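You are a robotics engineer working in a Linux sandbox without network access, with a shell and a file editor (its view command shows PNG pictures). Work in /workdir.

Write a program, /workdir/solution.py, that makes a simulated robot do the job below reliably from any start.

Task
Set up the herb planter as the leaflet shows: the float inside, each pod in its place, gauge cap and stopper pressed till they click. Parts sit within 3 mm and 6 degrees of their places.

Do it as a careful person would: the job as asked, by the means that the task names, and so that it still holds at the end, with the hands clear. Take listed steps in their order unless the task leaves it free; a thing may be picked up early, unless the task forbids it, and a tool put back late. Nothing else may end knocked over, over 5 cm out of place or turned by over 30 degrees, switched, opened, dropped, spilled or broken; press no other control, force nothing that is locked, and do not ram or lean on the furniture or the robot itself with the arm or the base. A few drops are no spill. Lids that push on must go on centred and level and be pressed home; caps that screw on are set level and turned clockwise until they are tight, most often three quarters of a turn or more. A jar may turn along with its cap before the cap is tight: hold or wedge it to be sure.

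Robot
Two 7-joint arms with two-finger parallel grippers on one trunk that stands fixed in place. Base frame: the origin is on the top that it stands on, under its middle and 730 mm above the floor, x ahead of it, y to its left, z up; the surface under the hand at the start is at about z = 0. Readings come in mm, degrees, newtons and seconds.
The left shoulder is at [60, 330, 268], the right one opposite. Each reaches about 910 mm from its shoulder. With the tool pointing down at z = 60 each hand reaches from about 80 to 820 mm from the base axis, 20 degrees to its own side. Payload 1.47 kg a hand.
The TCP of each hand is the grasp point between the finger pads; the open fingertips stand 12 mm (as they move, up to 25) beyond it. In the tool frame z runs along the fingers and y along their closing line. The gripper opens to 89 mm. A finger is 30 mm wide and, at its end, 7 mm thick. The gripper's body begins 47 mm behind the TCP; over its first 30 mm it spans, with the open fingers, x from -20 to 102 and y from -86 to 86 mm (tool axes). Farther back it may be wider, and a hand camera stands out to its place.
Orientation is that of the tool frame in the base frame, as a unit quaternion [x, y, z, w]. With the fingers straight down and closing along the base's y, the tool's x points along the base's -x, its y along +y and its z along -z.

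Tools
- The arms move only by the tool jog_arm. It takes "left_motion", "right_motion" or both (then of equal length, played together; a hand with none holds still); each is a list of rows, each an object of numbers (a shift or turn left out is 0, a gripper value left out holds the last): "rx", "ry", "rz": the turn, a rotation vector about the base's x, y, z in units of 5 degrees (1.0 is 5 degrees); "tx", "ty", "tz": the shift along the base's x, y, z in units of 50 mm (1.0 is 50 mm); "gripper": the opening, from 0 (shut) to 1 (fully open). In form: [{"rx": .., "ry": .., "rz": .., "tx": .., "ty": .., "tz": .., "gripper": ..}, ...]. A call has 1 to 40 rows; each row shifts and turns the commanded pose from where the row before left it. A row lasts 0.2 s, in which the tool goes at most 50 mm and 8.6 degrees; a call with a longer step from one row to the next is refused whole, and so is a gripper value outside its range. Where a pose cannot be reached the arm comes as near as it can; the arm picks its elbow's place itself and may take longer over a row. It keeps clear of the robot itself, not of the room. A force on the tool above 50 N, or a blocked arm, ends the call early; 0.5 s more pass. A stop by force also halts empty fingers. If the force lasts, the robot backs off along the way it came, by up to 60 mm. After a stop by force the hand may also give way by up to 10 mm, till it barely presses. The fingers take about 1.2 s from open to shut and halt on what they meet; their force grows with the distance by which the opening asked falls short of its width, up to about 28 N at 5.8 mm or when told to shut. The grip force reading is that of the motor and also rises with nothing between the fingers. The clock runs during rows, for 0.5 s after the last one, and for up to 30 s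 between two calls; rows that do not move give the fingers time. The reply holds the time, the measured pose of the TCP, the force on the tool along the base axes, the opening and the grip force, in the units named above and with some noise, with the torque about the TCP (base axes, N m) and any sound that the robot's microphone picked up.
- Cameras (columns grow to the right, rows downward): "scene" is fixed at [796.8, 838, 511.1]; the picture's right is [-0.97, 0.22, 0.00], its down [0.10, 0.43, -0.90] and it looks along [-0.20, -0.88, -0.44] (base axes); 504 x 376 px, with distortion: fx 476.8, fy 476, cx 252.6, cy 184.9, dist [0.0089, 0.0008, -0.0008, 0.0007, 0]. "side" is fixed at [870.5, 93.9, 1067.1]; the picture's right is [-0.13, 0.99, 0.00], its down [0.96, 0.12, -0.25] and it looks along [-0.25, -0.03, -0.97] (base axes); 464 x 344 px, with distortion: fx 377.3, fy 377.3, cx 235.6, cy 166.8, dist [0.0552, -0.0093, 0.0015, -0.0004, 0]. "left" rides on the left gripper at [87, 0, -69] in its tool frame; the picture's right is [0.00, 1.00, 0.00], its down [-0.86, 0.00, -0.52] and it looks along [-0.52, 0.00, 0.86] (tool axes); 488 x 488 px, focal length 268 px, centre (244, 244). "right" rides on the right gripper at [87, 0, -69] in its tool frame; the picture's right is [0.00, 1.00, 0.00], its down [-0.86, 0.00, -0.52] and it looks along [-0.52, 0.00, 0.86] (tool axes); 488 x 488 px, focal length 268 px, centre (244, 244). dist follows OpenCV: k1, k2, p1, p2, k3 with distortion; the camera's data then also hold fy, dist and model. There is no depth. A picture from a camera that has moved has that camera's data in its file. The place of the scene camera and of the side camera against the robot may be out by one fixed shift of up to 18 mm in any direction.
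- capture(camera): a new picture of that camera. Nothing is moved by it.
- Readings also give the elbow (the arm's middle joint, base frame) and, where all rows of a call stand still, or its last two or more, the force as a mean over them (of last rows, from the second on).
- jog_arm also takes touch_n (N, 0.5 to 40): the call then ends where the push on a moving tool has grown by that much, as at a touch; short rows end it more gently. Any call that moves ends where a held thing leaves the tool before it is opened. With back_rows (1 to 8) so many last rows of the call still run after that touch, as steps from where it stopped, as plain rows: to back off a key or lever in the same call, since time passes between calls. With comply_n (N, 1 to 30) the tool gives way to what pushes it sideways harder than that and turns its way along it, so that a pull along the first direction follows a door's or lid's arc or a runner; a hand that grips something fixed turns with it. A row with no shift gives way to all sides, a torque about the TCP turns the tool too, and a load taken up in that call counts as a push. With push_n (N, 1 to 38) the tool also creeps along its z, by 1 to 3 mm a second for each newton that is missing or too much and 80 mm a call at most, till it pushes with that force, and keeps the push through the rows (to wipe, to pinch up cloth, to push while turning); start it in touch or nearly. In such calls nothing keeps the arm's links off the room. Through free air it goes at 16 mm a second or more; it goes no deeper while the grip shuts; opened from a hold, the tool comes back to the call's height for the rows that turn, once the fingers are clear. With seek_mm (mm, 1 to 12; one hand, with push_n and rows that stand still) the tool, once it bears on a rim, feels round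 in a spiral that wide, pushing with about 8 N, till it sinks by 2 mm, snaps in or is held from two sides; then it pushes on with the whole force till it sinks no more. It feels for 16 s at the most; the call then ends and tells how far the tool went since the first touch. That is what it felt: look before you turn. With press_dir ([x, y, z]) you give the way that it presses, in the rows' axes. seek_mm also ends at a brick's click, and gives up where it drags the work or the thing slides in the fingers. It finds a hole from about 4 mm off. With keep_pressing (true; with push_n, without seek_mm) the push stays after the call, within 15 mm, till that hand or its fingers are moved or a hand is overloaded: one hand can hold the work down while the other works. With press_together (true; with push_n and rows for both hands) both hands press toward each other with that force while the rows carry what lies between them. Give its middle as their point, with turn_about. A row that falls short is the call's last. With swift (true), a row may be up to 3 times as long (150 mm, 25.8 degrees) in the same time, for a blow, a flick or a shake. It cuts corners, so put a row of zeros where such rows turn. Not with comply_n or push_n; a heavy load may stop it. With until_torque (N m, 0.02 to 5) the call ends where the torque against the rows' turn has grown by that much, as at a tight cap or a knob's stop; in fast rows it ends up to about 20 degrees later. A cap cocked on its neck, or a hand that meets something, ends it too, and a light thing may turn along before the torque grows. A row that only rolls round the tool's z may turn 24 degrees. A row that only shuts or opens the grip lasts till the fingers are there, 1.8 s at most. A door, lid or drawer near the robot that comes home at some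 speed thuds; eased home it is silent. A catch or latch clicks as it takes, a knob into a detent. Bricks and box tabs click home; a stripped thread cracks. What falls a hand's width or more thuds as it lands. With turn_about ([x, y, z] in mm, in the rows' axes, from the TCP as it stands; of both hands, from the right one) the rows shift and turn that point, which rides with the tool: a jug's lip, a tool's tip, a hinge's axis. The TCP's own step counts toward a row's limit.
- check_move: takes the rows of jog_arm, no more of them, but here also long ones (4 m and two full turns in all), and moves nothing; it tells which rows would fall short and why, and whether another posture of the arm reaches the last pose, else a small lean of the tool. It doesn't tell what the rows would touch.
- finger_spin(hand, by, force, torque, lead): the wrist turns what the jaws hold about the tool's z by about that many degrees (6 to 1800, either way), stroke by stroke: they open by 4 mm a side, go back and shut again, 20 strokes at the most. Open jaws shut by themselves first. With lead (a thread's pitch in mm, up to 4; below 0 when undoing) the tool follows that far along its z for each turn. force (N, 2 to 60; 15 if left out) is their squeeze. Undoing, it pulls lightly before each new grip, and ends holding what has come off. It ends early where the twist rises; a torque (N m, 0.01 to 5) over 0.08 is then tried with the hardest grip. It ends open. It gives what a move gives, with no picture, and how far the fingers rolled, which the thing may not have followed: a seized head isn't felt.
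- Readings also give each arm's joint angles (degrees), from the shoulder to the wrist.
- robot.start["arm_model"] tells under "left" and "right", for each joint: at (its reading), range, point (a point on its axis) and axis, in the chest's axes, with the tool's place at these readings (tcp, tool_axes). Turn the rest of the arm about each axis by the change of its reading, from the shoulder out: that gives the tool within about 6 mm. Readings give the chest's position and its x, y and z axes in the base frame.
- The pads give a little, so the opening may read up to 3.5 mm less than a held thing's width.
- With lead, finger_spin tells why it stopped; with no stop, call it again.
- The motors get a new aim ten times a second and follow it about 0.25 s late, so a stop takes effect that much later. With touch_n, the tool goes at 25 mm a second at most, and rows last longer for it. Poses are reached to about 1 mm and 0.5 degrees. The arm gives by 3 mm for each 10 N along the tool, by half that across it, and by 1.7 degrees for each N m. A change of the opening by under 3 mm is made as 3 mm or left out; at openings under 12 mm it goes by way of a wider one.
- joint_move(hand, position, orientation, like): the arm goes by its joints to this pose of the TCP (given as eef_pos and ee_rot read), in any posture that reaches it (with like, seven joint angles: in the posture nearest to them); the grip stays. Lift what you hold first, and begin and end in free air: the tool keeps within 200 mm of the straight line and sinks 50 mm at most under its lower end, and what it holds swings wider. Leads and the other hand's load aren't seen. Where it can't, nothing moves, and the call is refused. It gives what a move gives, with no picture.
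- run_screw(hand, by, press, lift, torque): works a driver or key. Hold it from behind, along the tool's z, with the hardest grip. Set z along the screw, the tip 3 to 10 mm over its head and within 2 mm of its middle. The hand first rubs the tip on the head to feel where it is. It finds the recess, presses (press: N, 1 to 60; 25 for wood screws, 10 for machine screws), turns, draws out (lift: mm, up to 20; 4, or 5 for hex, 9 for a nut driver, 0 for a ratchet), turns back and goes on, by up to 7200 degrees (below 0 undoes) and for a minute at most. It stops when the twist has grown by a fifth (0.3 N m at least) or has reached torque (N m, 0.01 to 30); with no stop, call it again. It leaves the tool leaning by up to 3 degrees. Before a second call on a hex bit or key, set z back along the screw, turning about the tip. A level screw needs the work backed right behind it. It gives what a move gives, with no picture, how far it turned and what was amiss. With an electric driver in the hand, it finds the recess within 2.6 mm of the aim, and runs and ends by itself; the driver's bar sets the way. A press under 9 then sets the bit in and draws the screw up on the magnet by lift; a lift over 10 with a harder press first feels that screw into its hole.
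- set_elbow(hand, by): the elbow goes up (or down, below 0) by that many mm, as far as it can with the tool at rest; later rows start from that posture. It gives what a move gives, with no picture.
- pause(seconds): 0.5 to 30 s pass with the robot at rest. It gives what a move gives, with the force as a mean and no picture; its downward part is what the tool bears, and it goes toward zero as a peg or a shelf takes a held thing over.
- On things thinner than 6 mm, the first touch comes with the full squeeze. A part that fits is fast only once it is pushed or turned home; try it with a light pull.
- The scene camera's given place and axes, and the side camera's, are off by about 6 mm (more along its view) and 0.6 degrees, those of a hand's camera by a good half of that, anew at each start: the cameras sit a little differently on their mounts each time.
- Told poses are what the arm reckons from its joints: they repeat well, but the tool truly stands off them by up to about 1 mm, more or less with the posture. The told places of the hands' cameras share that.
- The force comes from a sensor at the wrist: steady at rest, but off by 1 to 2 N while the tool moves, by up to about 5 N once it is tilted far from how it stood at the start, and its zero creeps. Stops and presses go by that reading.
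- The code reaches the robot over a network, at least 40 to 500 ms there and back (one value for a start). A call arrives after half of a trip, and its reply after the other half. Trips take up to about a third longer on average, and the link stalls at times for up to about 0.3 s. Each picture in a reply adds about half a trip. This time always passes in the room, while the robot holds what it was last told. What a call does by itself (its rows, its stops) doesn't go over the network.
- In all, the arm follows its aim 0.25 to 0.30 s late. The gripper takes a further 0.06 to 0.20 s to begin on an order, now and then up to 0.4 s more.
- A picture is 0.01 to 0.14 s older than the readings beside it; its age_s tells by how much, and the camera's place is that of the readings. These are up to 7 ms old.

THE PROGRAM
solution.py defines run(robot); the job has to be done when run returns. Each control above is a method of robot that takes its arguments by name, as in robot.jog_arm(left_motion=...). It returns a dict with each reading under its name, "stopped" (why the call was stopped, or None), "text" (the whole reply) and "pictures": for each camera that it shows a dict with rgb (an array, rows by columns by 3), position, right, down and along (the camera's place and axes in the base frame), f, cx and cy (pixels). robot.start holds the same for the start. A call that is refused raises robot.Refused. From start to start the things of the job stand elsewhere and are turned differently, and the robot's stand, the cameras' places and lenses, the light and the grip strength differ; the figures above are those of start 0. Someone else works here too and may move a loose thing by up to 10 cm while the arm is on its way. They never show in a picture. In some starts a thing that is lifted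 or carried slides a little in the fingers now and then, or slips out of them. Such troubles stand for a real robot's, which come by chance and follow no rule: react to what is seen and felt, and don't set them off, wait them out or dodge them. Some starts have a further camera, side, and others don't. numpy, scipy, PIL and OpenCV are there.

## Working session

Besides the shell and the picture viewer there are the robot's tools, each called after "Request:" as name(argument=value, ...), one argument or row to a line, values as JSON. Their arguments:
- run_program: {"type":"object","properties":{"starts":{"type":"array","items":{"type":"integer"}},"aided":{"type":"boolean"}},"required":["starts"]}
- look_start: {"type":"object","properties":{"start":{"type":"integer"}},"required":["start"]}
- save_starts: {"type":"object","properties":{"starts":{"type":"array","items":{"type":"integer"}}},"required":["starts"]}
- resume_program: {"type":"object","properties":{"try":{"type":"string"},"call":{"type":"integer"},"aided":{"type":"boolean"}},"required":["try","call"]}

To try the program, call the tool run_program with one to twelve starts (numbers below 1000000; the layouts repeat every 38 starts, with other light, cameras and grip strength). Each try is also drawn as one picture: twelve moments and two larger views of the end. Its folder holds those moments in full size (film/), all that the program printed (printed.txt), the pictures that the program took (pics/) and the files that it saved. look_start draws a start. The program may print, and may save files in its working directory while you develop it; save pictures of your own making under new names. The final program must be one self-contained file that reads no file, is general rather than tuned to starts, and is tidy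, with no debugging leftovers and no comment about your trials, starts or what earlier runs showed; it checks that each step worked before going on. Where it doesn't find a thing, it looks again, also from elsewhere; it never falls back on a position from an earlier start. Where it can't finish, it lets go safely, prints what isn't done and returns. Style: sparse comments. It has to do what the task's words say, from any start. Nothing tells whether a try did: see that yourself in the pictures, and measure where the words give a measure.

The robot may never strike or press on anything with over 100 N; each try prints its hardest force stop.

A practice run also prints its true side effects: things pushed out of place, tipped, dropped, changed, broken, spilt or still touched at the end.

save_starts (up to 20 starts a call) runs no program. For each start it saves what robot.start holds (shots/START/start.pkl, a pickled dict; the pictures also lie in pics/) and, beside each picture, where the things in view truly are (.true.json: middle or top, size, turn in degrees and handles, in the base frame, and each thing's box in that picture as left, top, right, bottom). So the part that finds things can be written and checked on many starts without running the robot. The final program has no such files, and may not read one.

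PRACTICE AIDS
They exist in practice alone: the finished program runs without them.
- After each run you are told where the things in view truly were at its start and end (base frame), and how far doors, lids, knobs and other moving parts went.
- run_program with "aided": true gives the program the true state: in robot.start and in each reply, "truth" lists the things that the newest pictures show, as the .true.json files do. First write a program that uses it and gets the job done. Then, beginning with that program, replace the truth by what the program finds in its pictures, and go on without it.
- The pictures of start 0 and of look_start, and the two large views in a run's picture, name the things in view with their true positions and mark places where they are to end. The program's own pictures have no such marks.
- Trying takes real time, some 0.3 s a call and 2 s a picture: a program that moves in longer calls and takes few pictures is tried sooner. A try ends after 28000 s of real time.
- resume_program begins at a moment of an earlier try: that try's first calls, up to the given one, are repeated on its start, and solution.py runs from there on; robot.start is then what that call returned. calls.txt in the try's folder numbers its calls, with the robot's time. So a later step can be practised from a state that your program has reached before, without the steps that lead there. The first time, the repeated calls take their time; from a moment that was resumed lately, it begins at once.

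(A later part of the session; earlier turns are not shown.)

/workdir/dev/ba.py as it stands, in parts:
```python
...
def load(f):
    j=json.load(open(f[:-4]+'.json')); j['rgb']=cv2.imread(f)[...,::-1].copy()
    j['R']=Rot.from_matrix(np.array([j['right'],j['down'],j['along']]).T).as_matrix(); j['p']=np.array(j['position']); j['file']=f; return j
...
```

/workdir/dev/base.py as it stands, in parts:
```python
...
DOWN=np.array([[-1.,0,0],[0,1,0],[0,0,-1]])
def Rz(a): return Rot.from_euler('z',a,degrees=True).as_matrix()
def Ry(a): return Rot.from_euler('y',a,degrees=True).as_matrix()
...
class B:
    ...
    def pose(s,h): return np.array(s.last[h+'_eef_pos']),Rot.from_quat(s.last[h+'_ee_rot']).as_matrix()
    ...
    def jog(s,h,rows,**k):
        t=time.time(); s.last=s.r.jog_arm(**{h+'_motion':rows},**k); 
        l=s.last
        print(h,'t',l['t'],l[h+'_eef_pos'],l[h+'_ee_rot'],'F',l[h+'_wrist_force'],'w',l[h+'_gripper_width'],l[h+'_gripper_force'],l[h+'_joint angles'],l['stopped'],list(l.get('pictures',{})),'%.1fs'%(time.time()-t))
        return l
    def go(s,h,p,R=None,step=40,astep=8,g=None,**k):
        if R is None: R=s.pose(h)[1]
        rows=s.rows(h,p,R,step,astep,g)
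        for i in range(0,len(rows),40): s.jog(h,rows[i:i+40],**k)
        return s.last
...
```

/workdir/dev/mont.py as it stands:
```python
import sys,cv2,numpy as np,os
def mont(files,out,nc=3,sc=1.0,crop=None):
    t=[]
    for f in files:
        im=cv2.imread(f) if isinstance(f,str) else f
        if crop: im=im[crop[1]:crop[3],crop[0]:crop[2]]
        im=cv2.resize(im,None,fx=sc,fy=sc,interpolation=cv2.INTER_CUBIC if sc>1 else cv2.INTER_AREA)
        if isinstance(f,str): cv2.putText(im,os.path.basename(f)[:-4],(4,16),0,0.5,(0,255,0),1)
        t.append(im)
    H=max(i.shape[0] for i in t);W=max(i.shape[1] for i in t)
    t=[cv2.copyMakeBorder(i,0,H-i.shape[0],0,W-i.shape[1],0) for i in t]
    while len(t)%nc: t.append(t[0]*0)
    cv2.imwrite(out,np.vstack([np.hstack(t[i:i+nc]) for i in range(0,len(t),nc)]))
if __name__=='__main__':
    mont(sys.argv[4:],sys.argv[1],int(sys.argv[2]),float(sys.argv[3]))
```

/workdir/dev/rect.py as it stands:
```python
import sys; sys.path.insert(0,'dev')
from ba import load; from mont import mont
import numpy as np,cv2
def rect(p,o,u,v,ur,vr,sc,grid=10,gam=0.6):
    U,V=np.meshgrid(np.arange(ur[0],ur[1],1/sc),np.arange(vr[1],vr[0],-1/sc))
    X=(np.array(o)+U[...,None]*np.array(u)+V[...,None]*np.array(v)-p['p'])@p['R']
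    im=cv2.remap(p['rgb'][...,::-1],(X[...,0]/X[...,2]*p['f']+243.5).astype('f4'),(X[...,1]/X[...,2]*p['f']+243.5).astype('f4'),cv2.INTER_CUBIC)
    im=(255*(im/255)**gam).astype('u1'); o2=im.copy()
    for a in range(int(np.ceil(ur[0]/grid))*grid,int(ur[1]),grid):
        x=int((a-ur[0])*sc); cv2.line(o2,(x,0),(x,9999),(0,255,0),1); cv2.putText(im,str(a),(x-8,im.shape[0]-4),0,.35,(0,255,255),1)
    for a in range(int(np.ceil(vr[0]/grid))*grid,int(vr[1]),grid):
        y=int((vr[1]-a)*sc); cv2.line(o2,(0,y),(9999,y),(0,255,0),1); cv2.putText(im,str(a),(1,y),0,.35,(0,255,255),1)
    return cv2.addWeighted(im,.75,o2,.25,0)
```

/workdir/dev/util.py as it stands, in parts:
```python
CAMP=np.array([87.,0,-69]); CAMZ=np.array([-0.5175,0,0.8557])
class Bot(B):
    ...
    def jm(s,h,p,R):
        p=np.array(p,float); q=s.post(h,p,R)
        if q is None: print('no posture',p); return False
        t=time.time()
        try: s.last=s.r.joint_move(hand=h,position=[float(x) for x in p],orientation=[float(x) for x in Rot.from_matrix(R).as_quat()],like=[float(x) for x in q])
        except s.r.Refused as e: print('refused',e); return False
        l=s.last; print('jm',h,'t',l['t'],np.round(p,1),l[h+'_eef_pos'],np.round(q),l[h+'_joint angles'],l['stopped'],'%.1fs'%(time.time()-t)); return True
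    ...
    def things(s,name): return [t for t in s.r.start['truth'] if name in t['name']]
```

View /workdir/tmp/a.png

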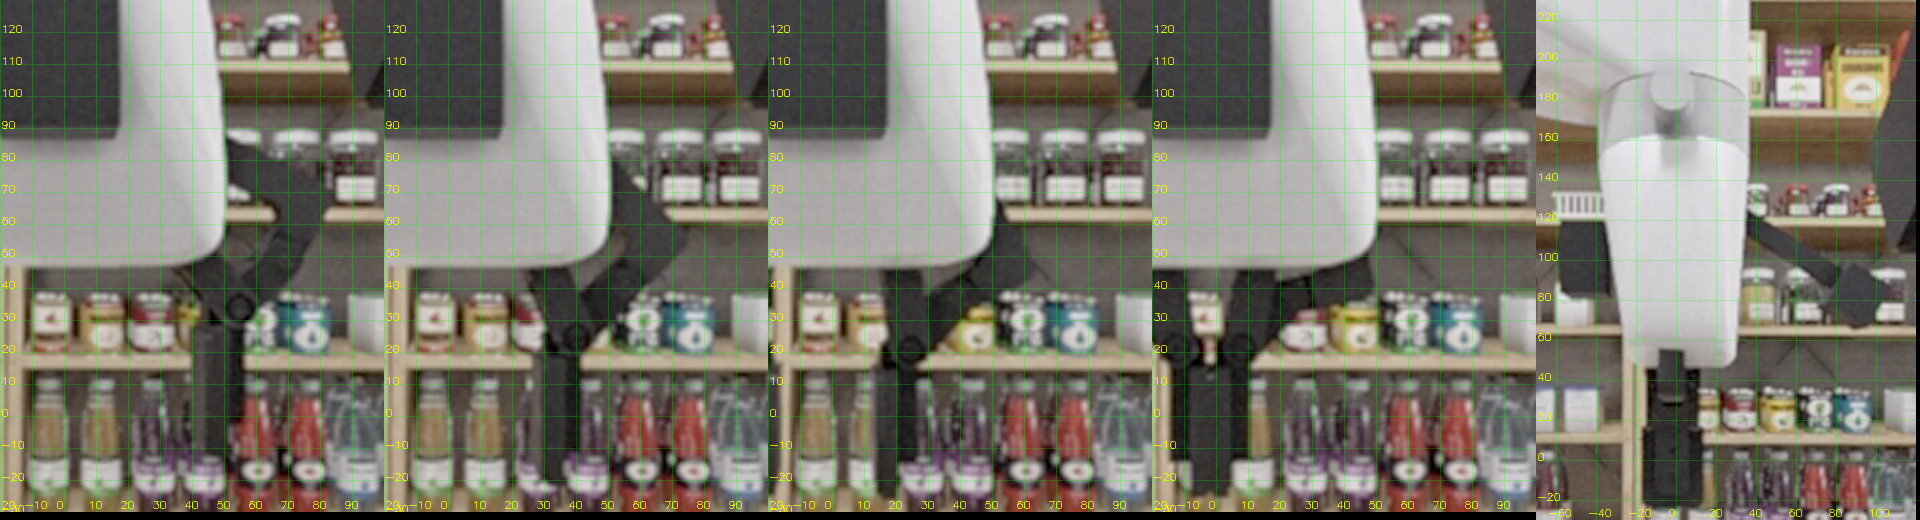

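View /workdir/tmp/b.png

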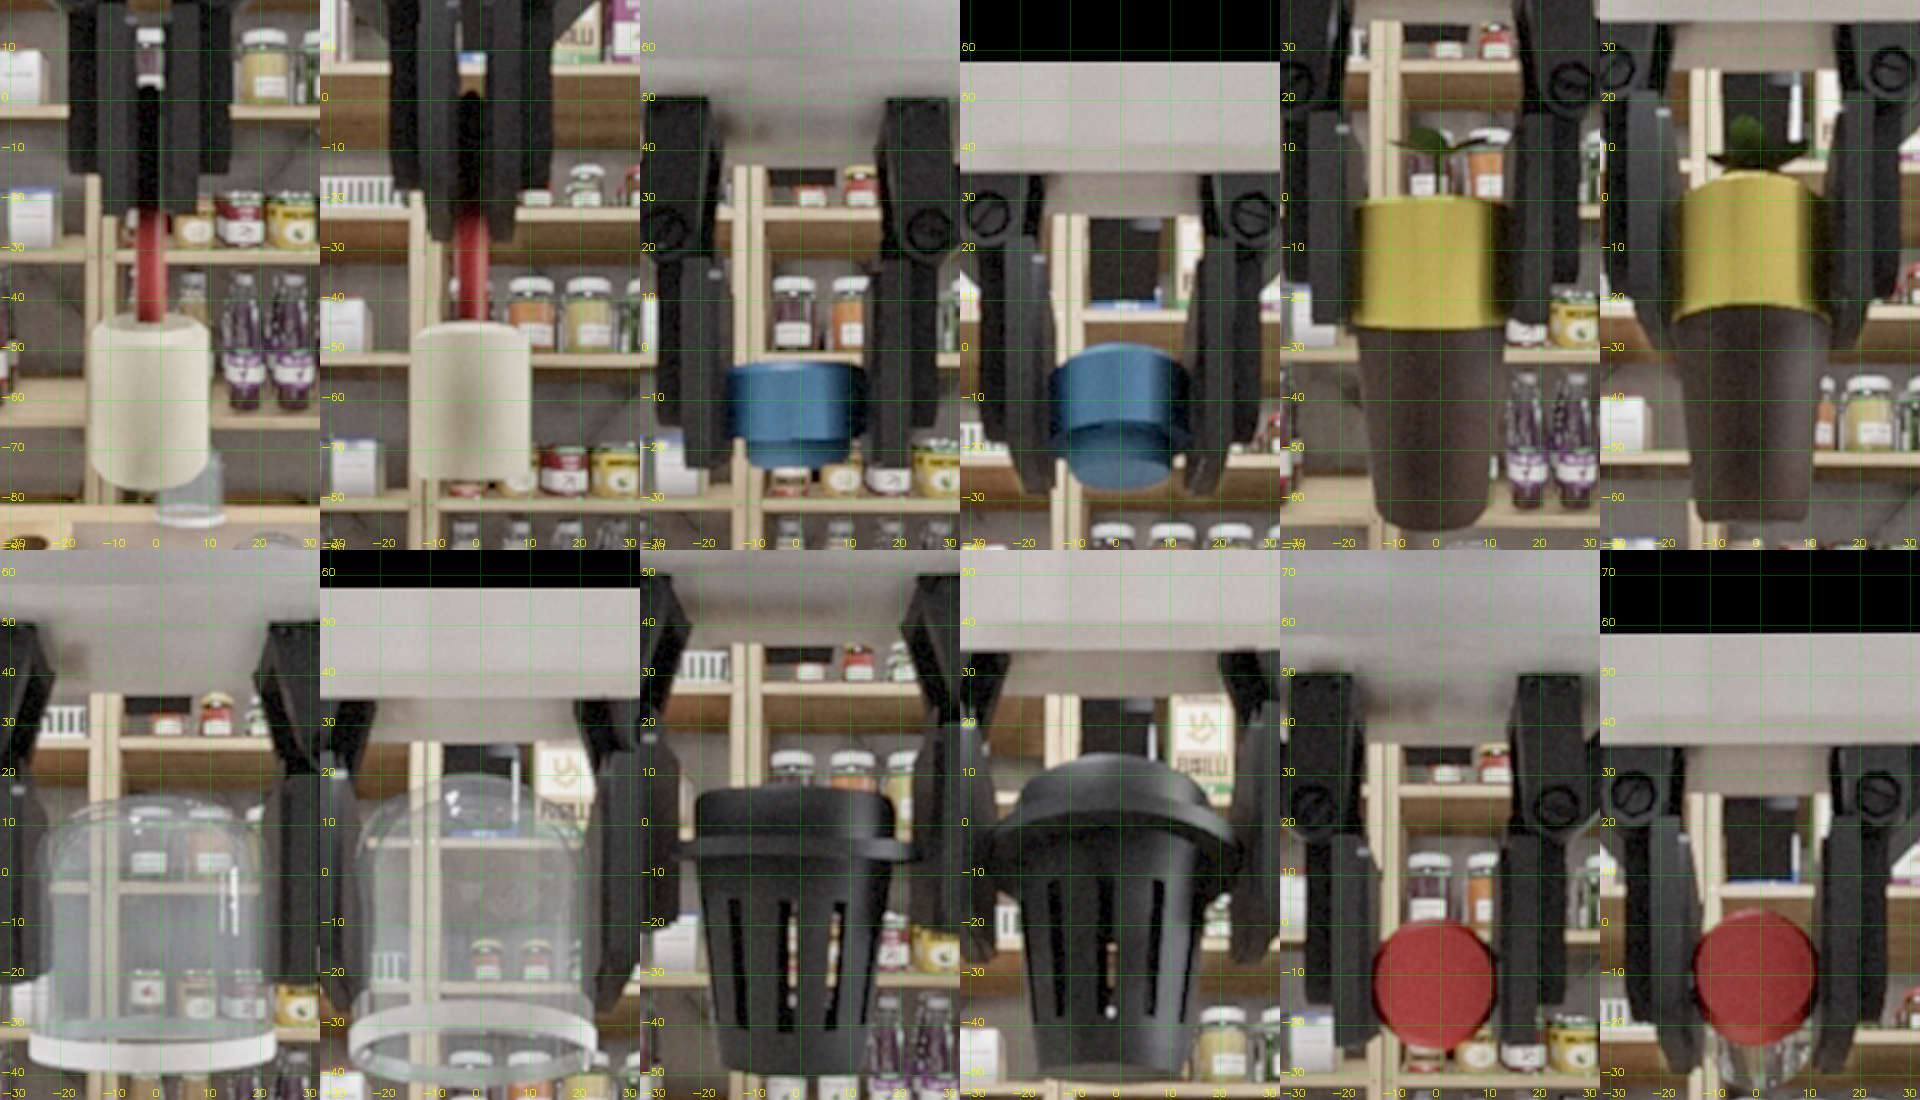

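```bash
cd /workdir
python3 -c "
import sys; sys.path.insert(0,'dev')
from rect import *
from scipy.spatial.transform import Rotation as Rot
D='runs/005_start0/pics/'
def L(n):
    p=load(D+n+'_right.png'); x=np.array([1.5,.1,-1,.1,-.05,-.06]); p['p']=p['p']+p['R']@x[:3]; p['R']=p['R']@Rot.from_rotvec(np.radians(x[3:])).as_matrix(); return p
t=[rect(L(n),[645,-290,20],[0,1,0],[-1,0,0],(-145,145),(-58,58),3.3) for n in('026','036','040','045')]
t+=[rect(L('020'),[495,-25,z],[0,1,0],[-1,0,0],(-145,145),(-58,58),3.3,gam=1.5) for z in(68,21)]
mont(t,'tmp/a.png',2)
"
```

```text
(no output)
```

View /workdir/tmp/a.png

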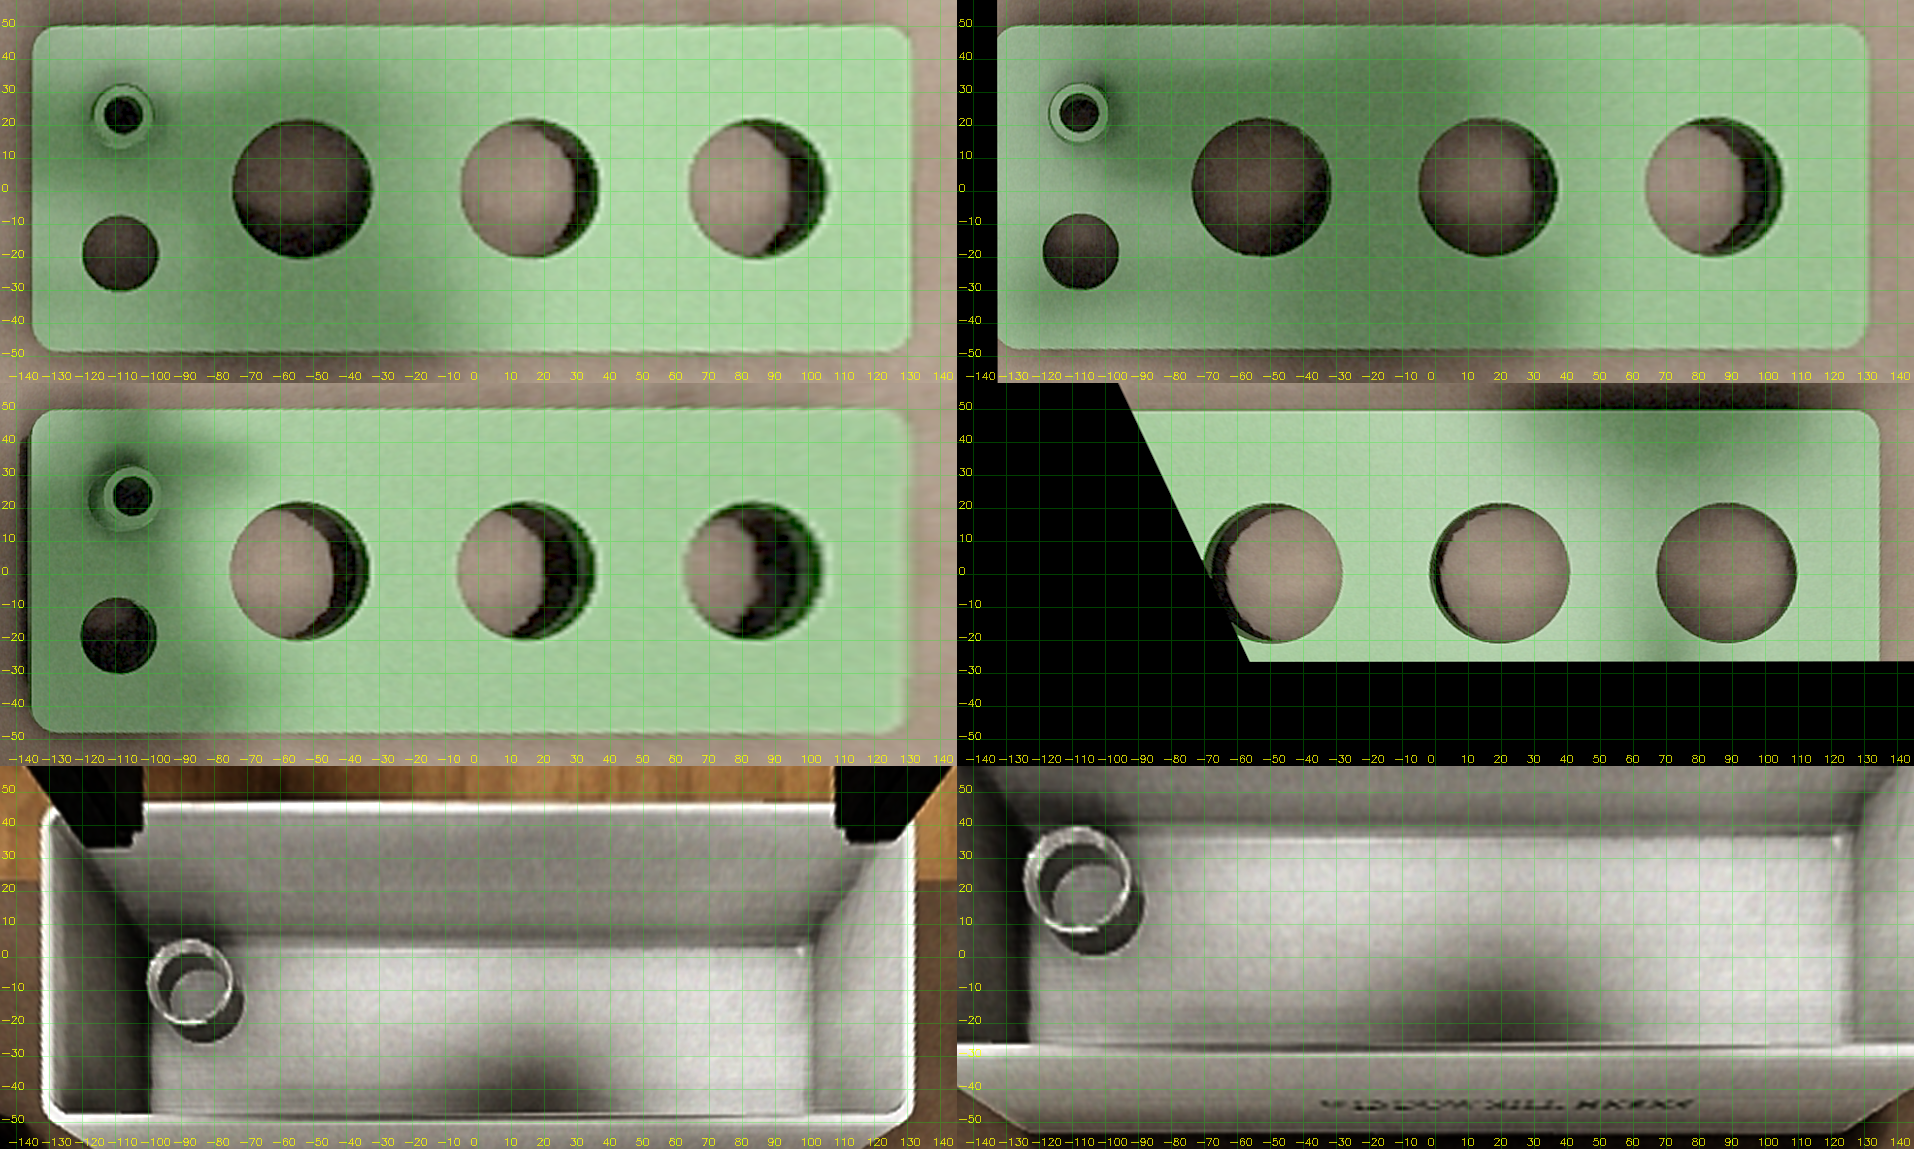

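```bash
cd /workdir; python3 -c "
import sys; sys.path.insert(0,'dev')
from mont import mont
D='runs/006_start18/pics/'
mont([D+n+'_left.png' for n in '054 082 110 136 163 188 057 085 112 139 165 191 062 090 117 143 169 195'.split()],'tmp/a.png',6,1.3,(122,120,366,400))"
```

```text
(no output)
```

View /workdir/tmp/a.png

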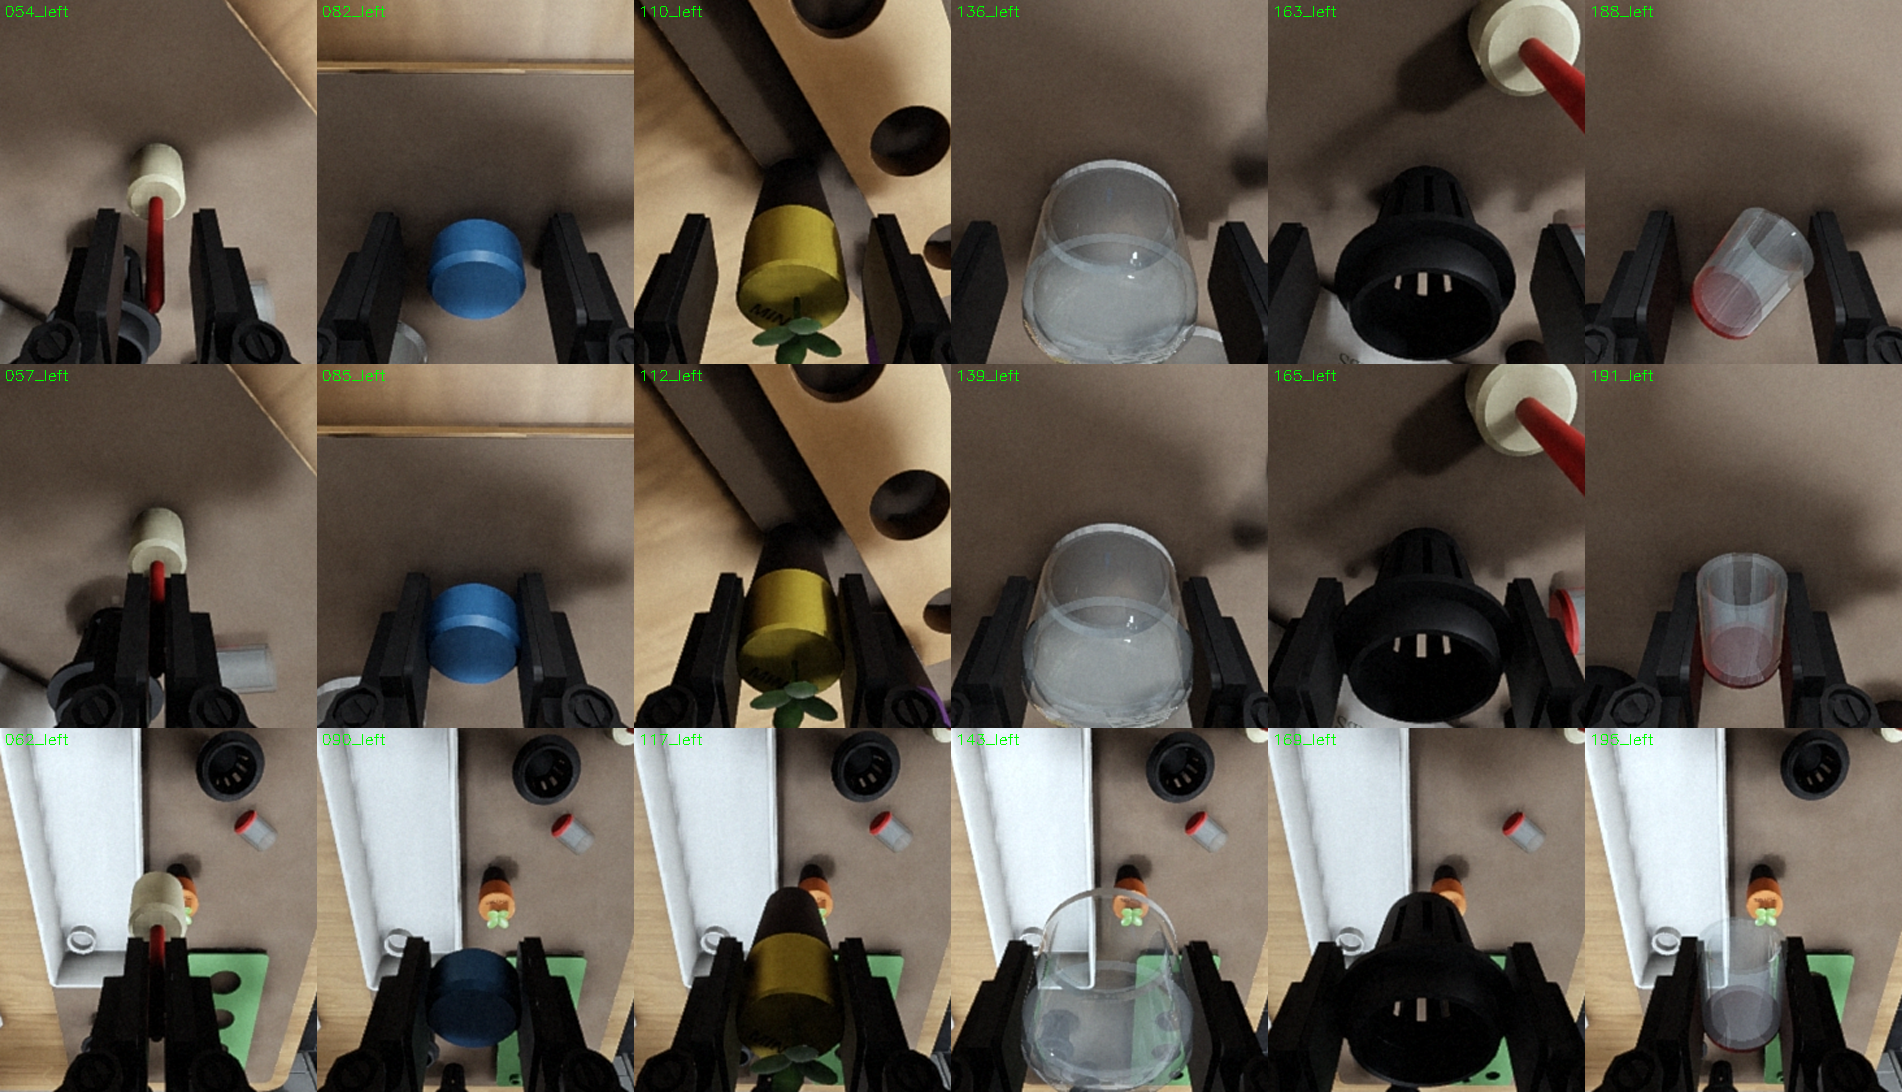

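```bash
cd /workdir
cat > dev/e3.py <<'E'
def run(robot):
    b=Bot(robot)
    OUT=Rz(180)@DOWN
    RS=Ry(-15)@OUT
    tank=np.array(b.things('tank')[0]['centre'])
    log={}
    def cap(h,tag):
        r=b.r.capture(camera=h); p=r['pictures'][h]; p['hand']=h; p['tag']=tag; p['width']=b.last[h+'_gripper_width']; log[len(log)]=p
    b.jm('left',[400,470,270],RS)
    for h,ys in (('right',(-40,-230,-420)),('left',(110,290,470))):
        path=[(400,y) for y in ys[::-1]]+[(600,y) for y in ys]
        b.jm(h,[*path[0],270],RS)
        for x,y in path:
            b.go(h,[x,y,270],RS); cap(h,'survey')
        sg=1 if h=='right' else -1
        for yaw,lean in ((-85*sg,-10),(0,-15),(85*sg,-10),(165*sg,-5)):
            R=Rz(yaw)@Ry(lean)@OUT
            d=R@np.array([-.35,0,.937]); p=tank+[0,0,15]-d*240-R@CAMP
            if b.jm(h,p,R): cap(h,'calib')
        for t in robot.start['truth']:
            c=np.array(t['centre'])
            if t['size'][0]<100 and (c[1]>0)==(h=='left') and (t['tilt'] or np.random.rand()<.35):
                az=np.degrees(np.arctan2(c[1]+330*sg,c[0]-60))
                for yaw in (az+50,az-40):
                    R=Rz(az)@Ry(-15 if c[0]>600 else 0)@Rz(yaw-az)@OUT
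                    p=c-R[:,2]*20+[0,0,110]
                    if b.jm(h,p,R): cap(h,'close')
        b.go(h,[*b.pose(h)[0][:2],220])
        b.jm(h,[400,-430*sg,300],RS)
    pickle.dump(dict(pics=list(log.values()),truth=robot.start['truth'],start={k:v for k,v in robot.start.items() if k!='pictures'}),open('data.pkl','wb'))
    h='left'; tgt=np.array([500,300,200.]); b.go(h,tgt,OUT)
    for i in range(5):
        e=tgt-b.pose(h)[0]; b.jog(h,[dict(tx=e[0]/50,ty=e[1]/50,tz=e[2]/50)] if i%2 else [dict(tx=0.)])
E
cat dev/base.py dev/kin.py dev/util.py dev/e3.py > solution.py
```

```text
(no output)
```

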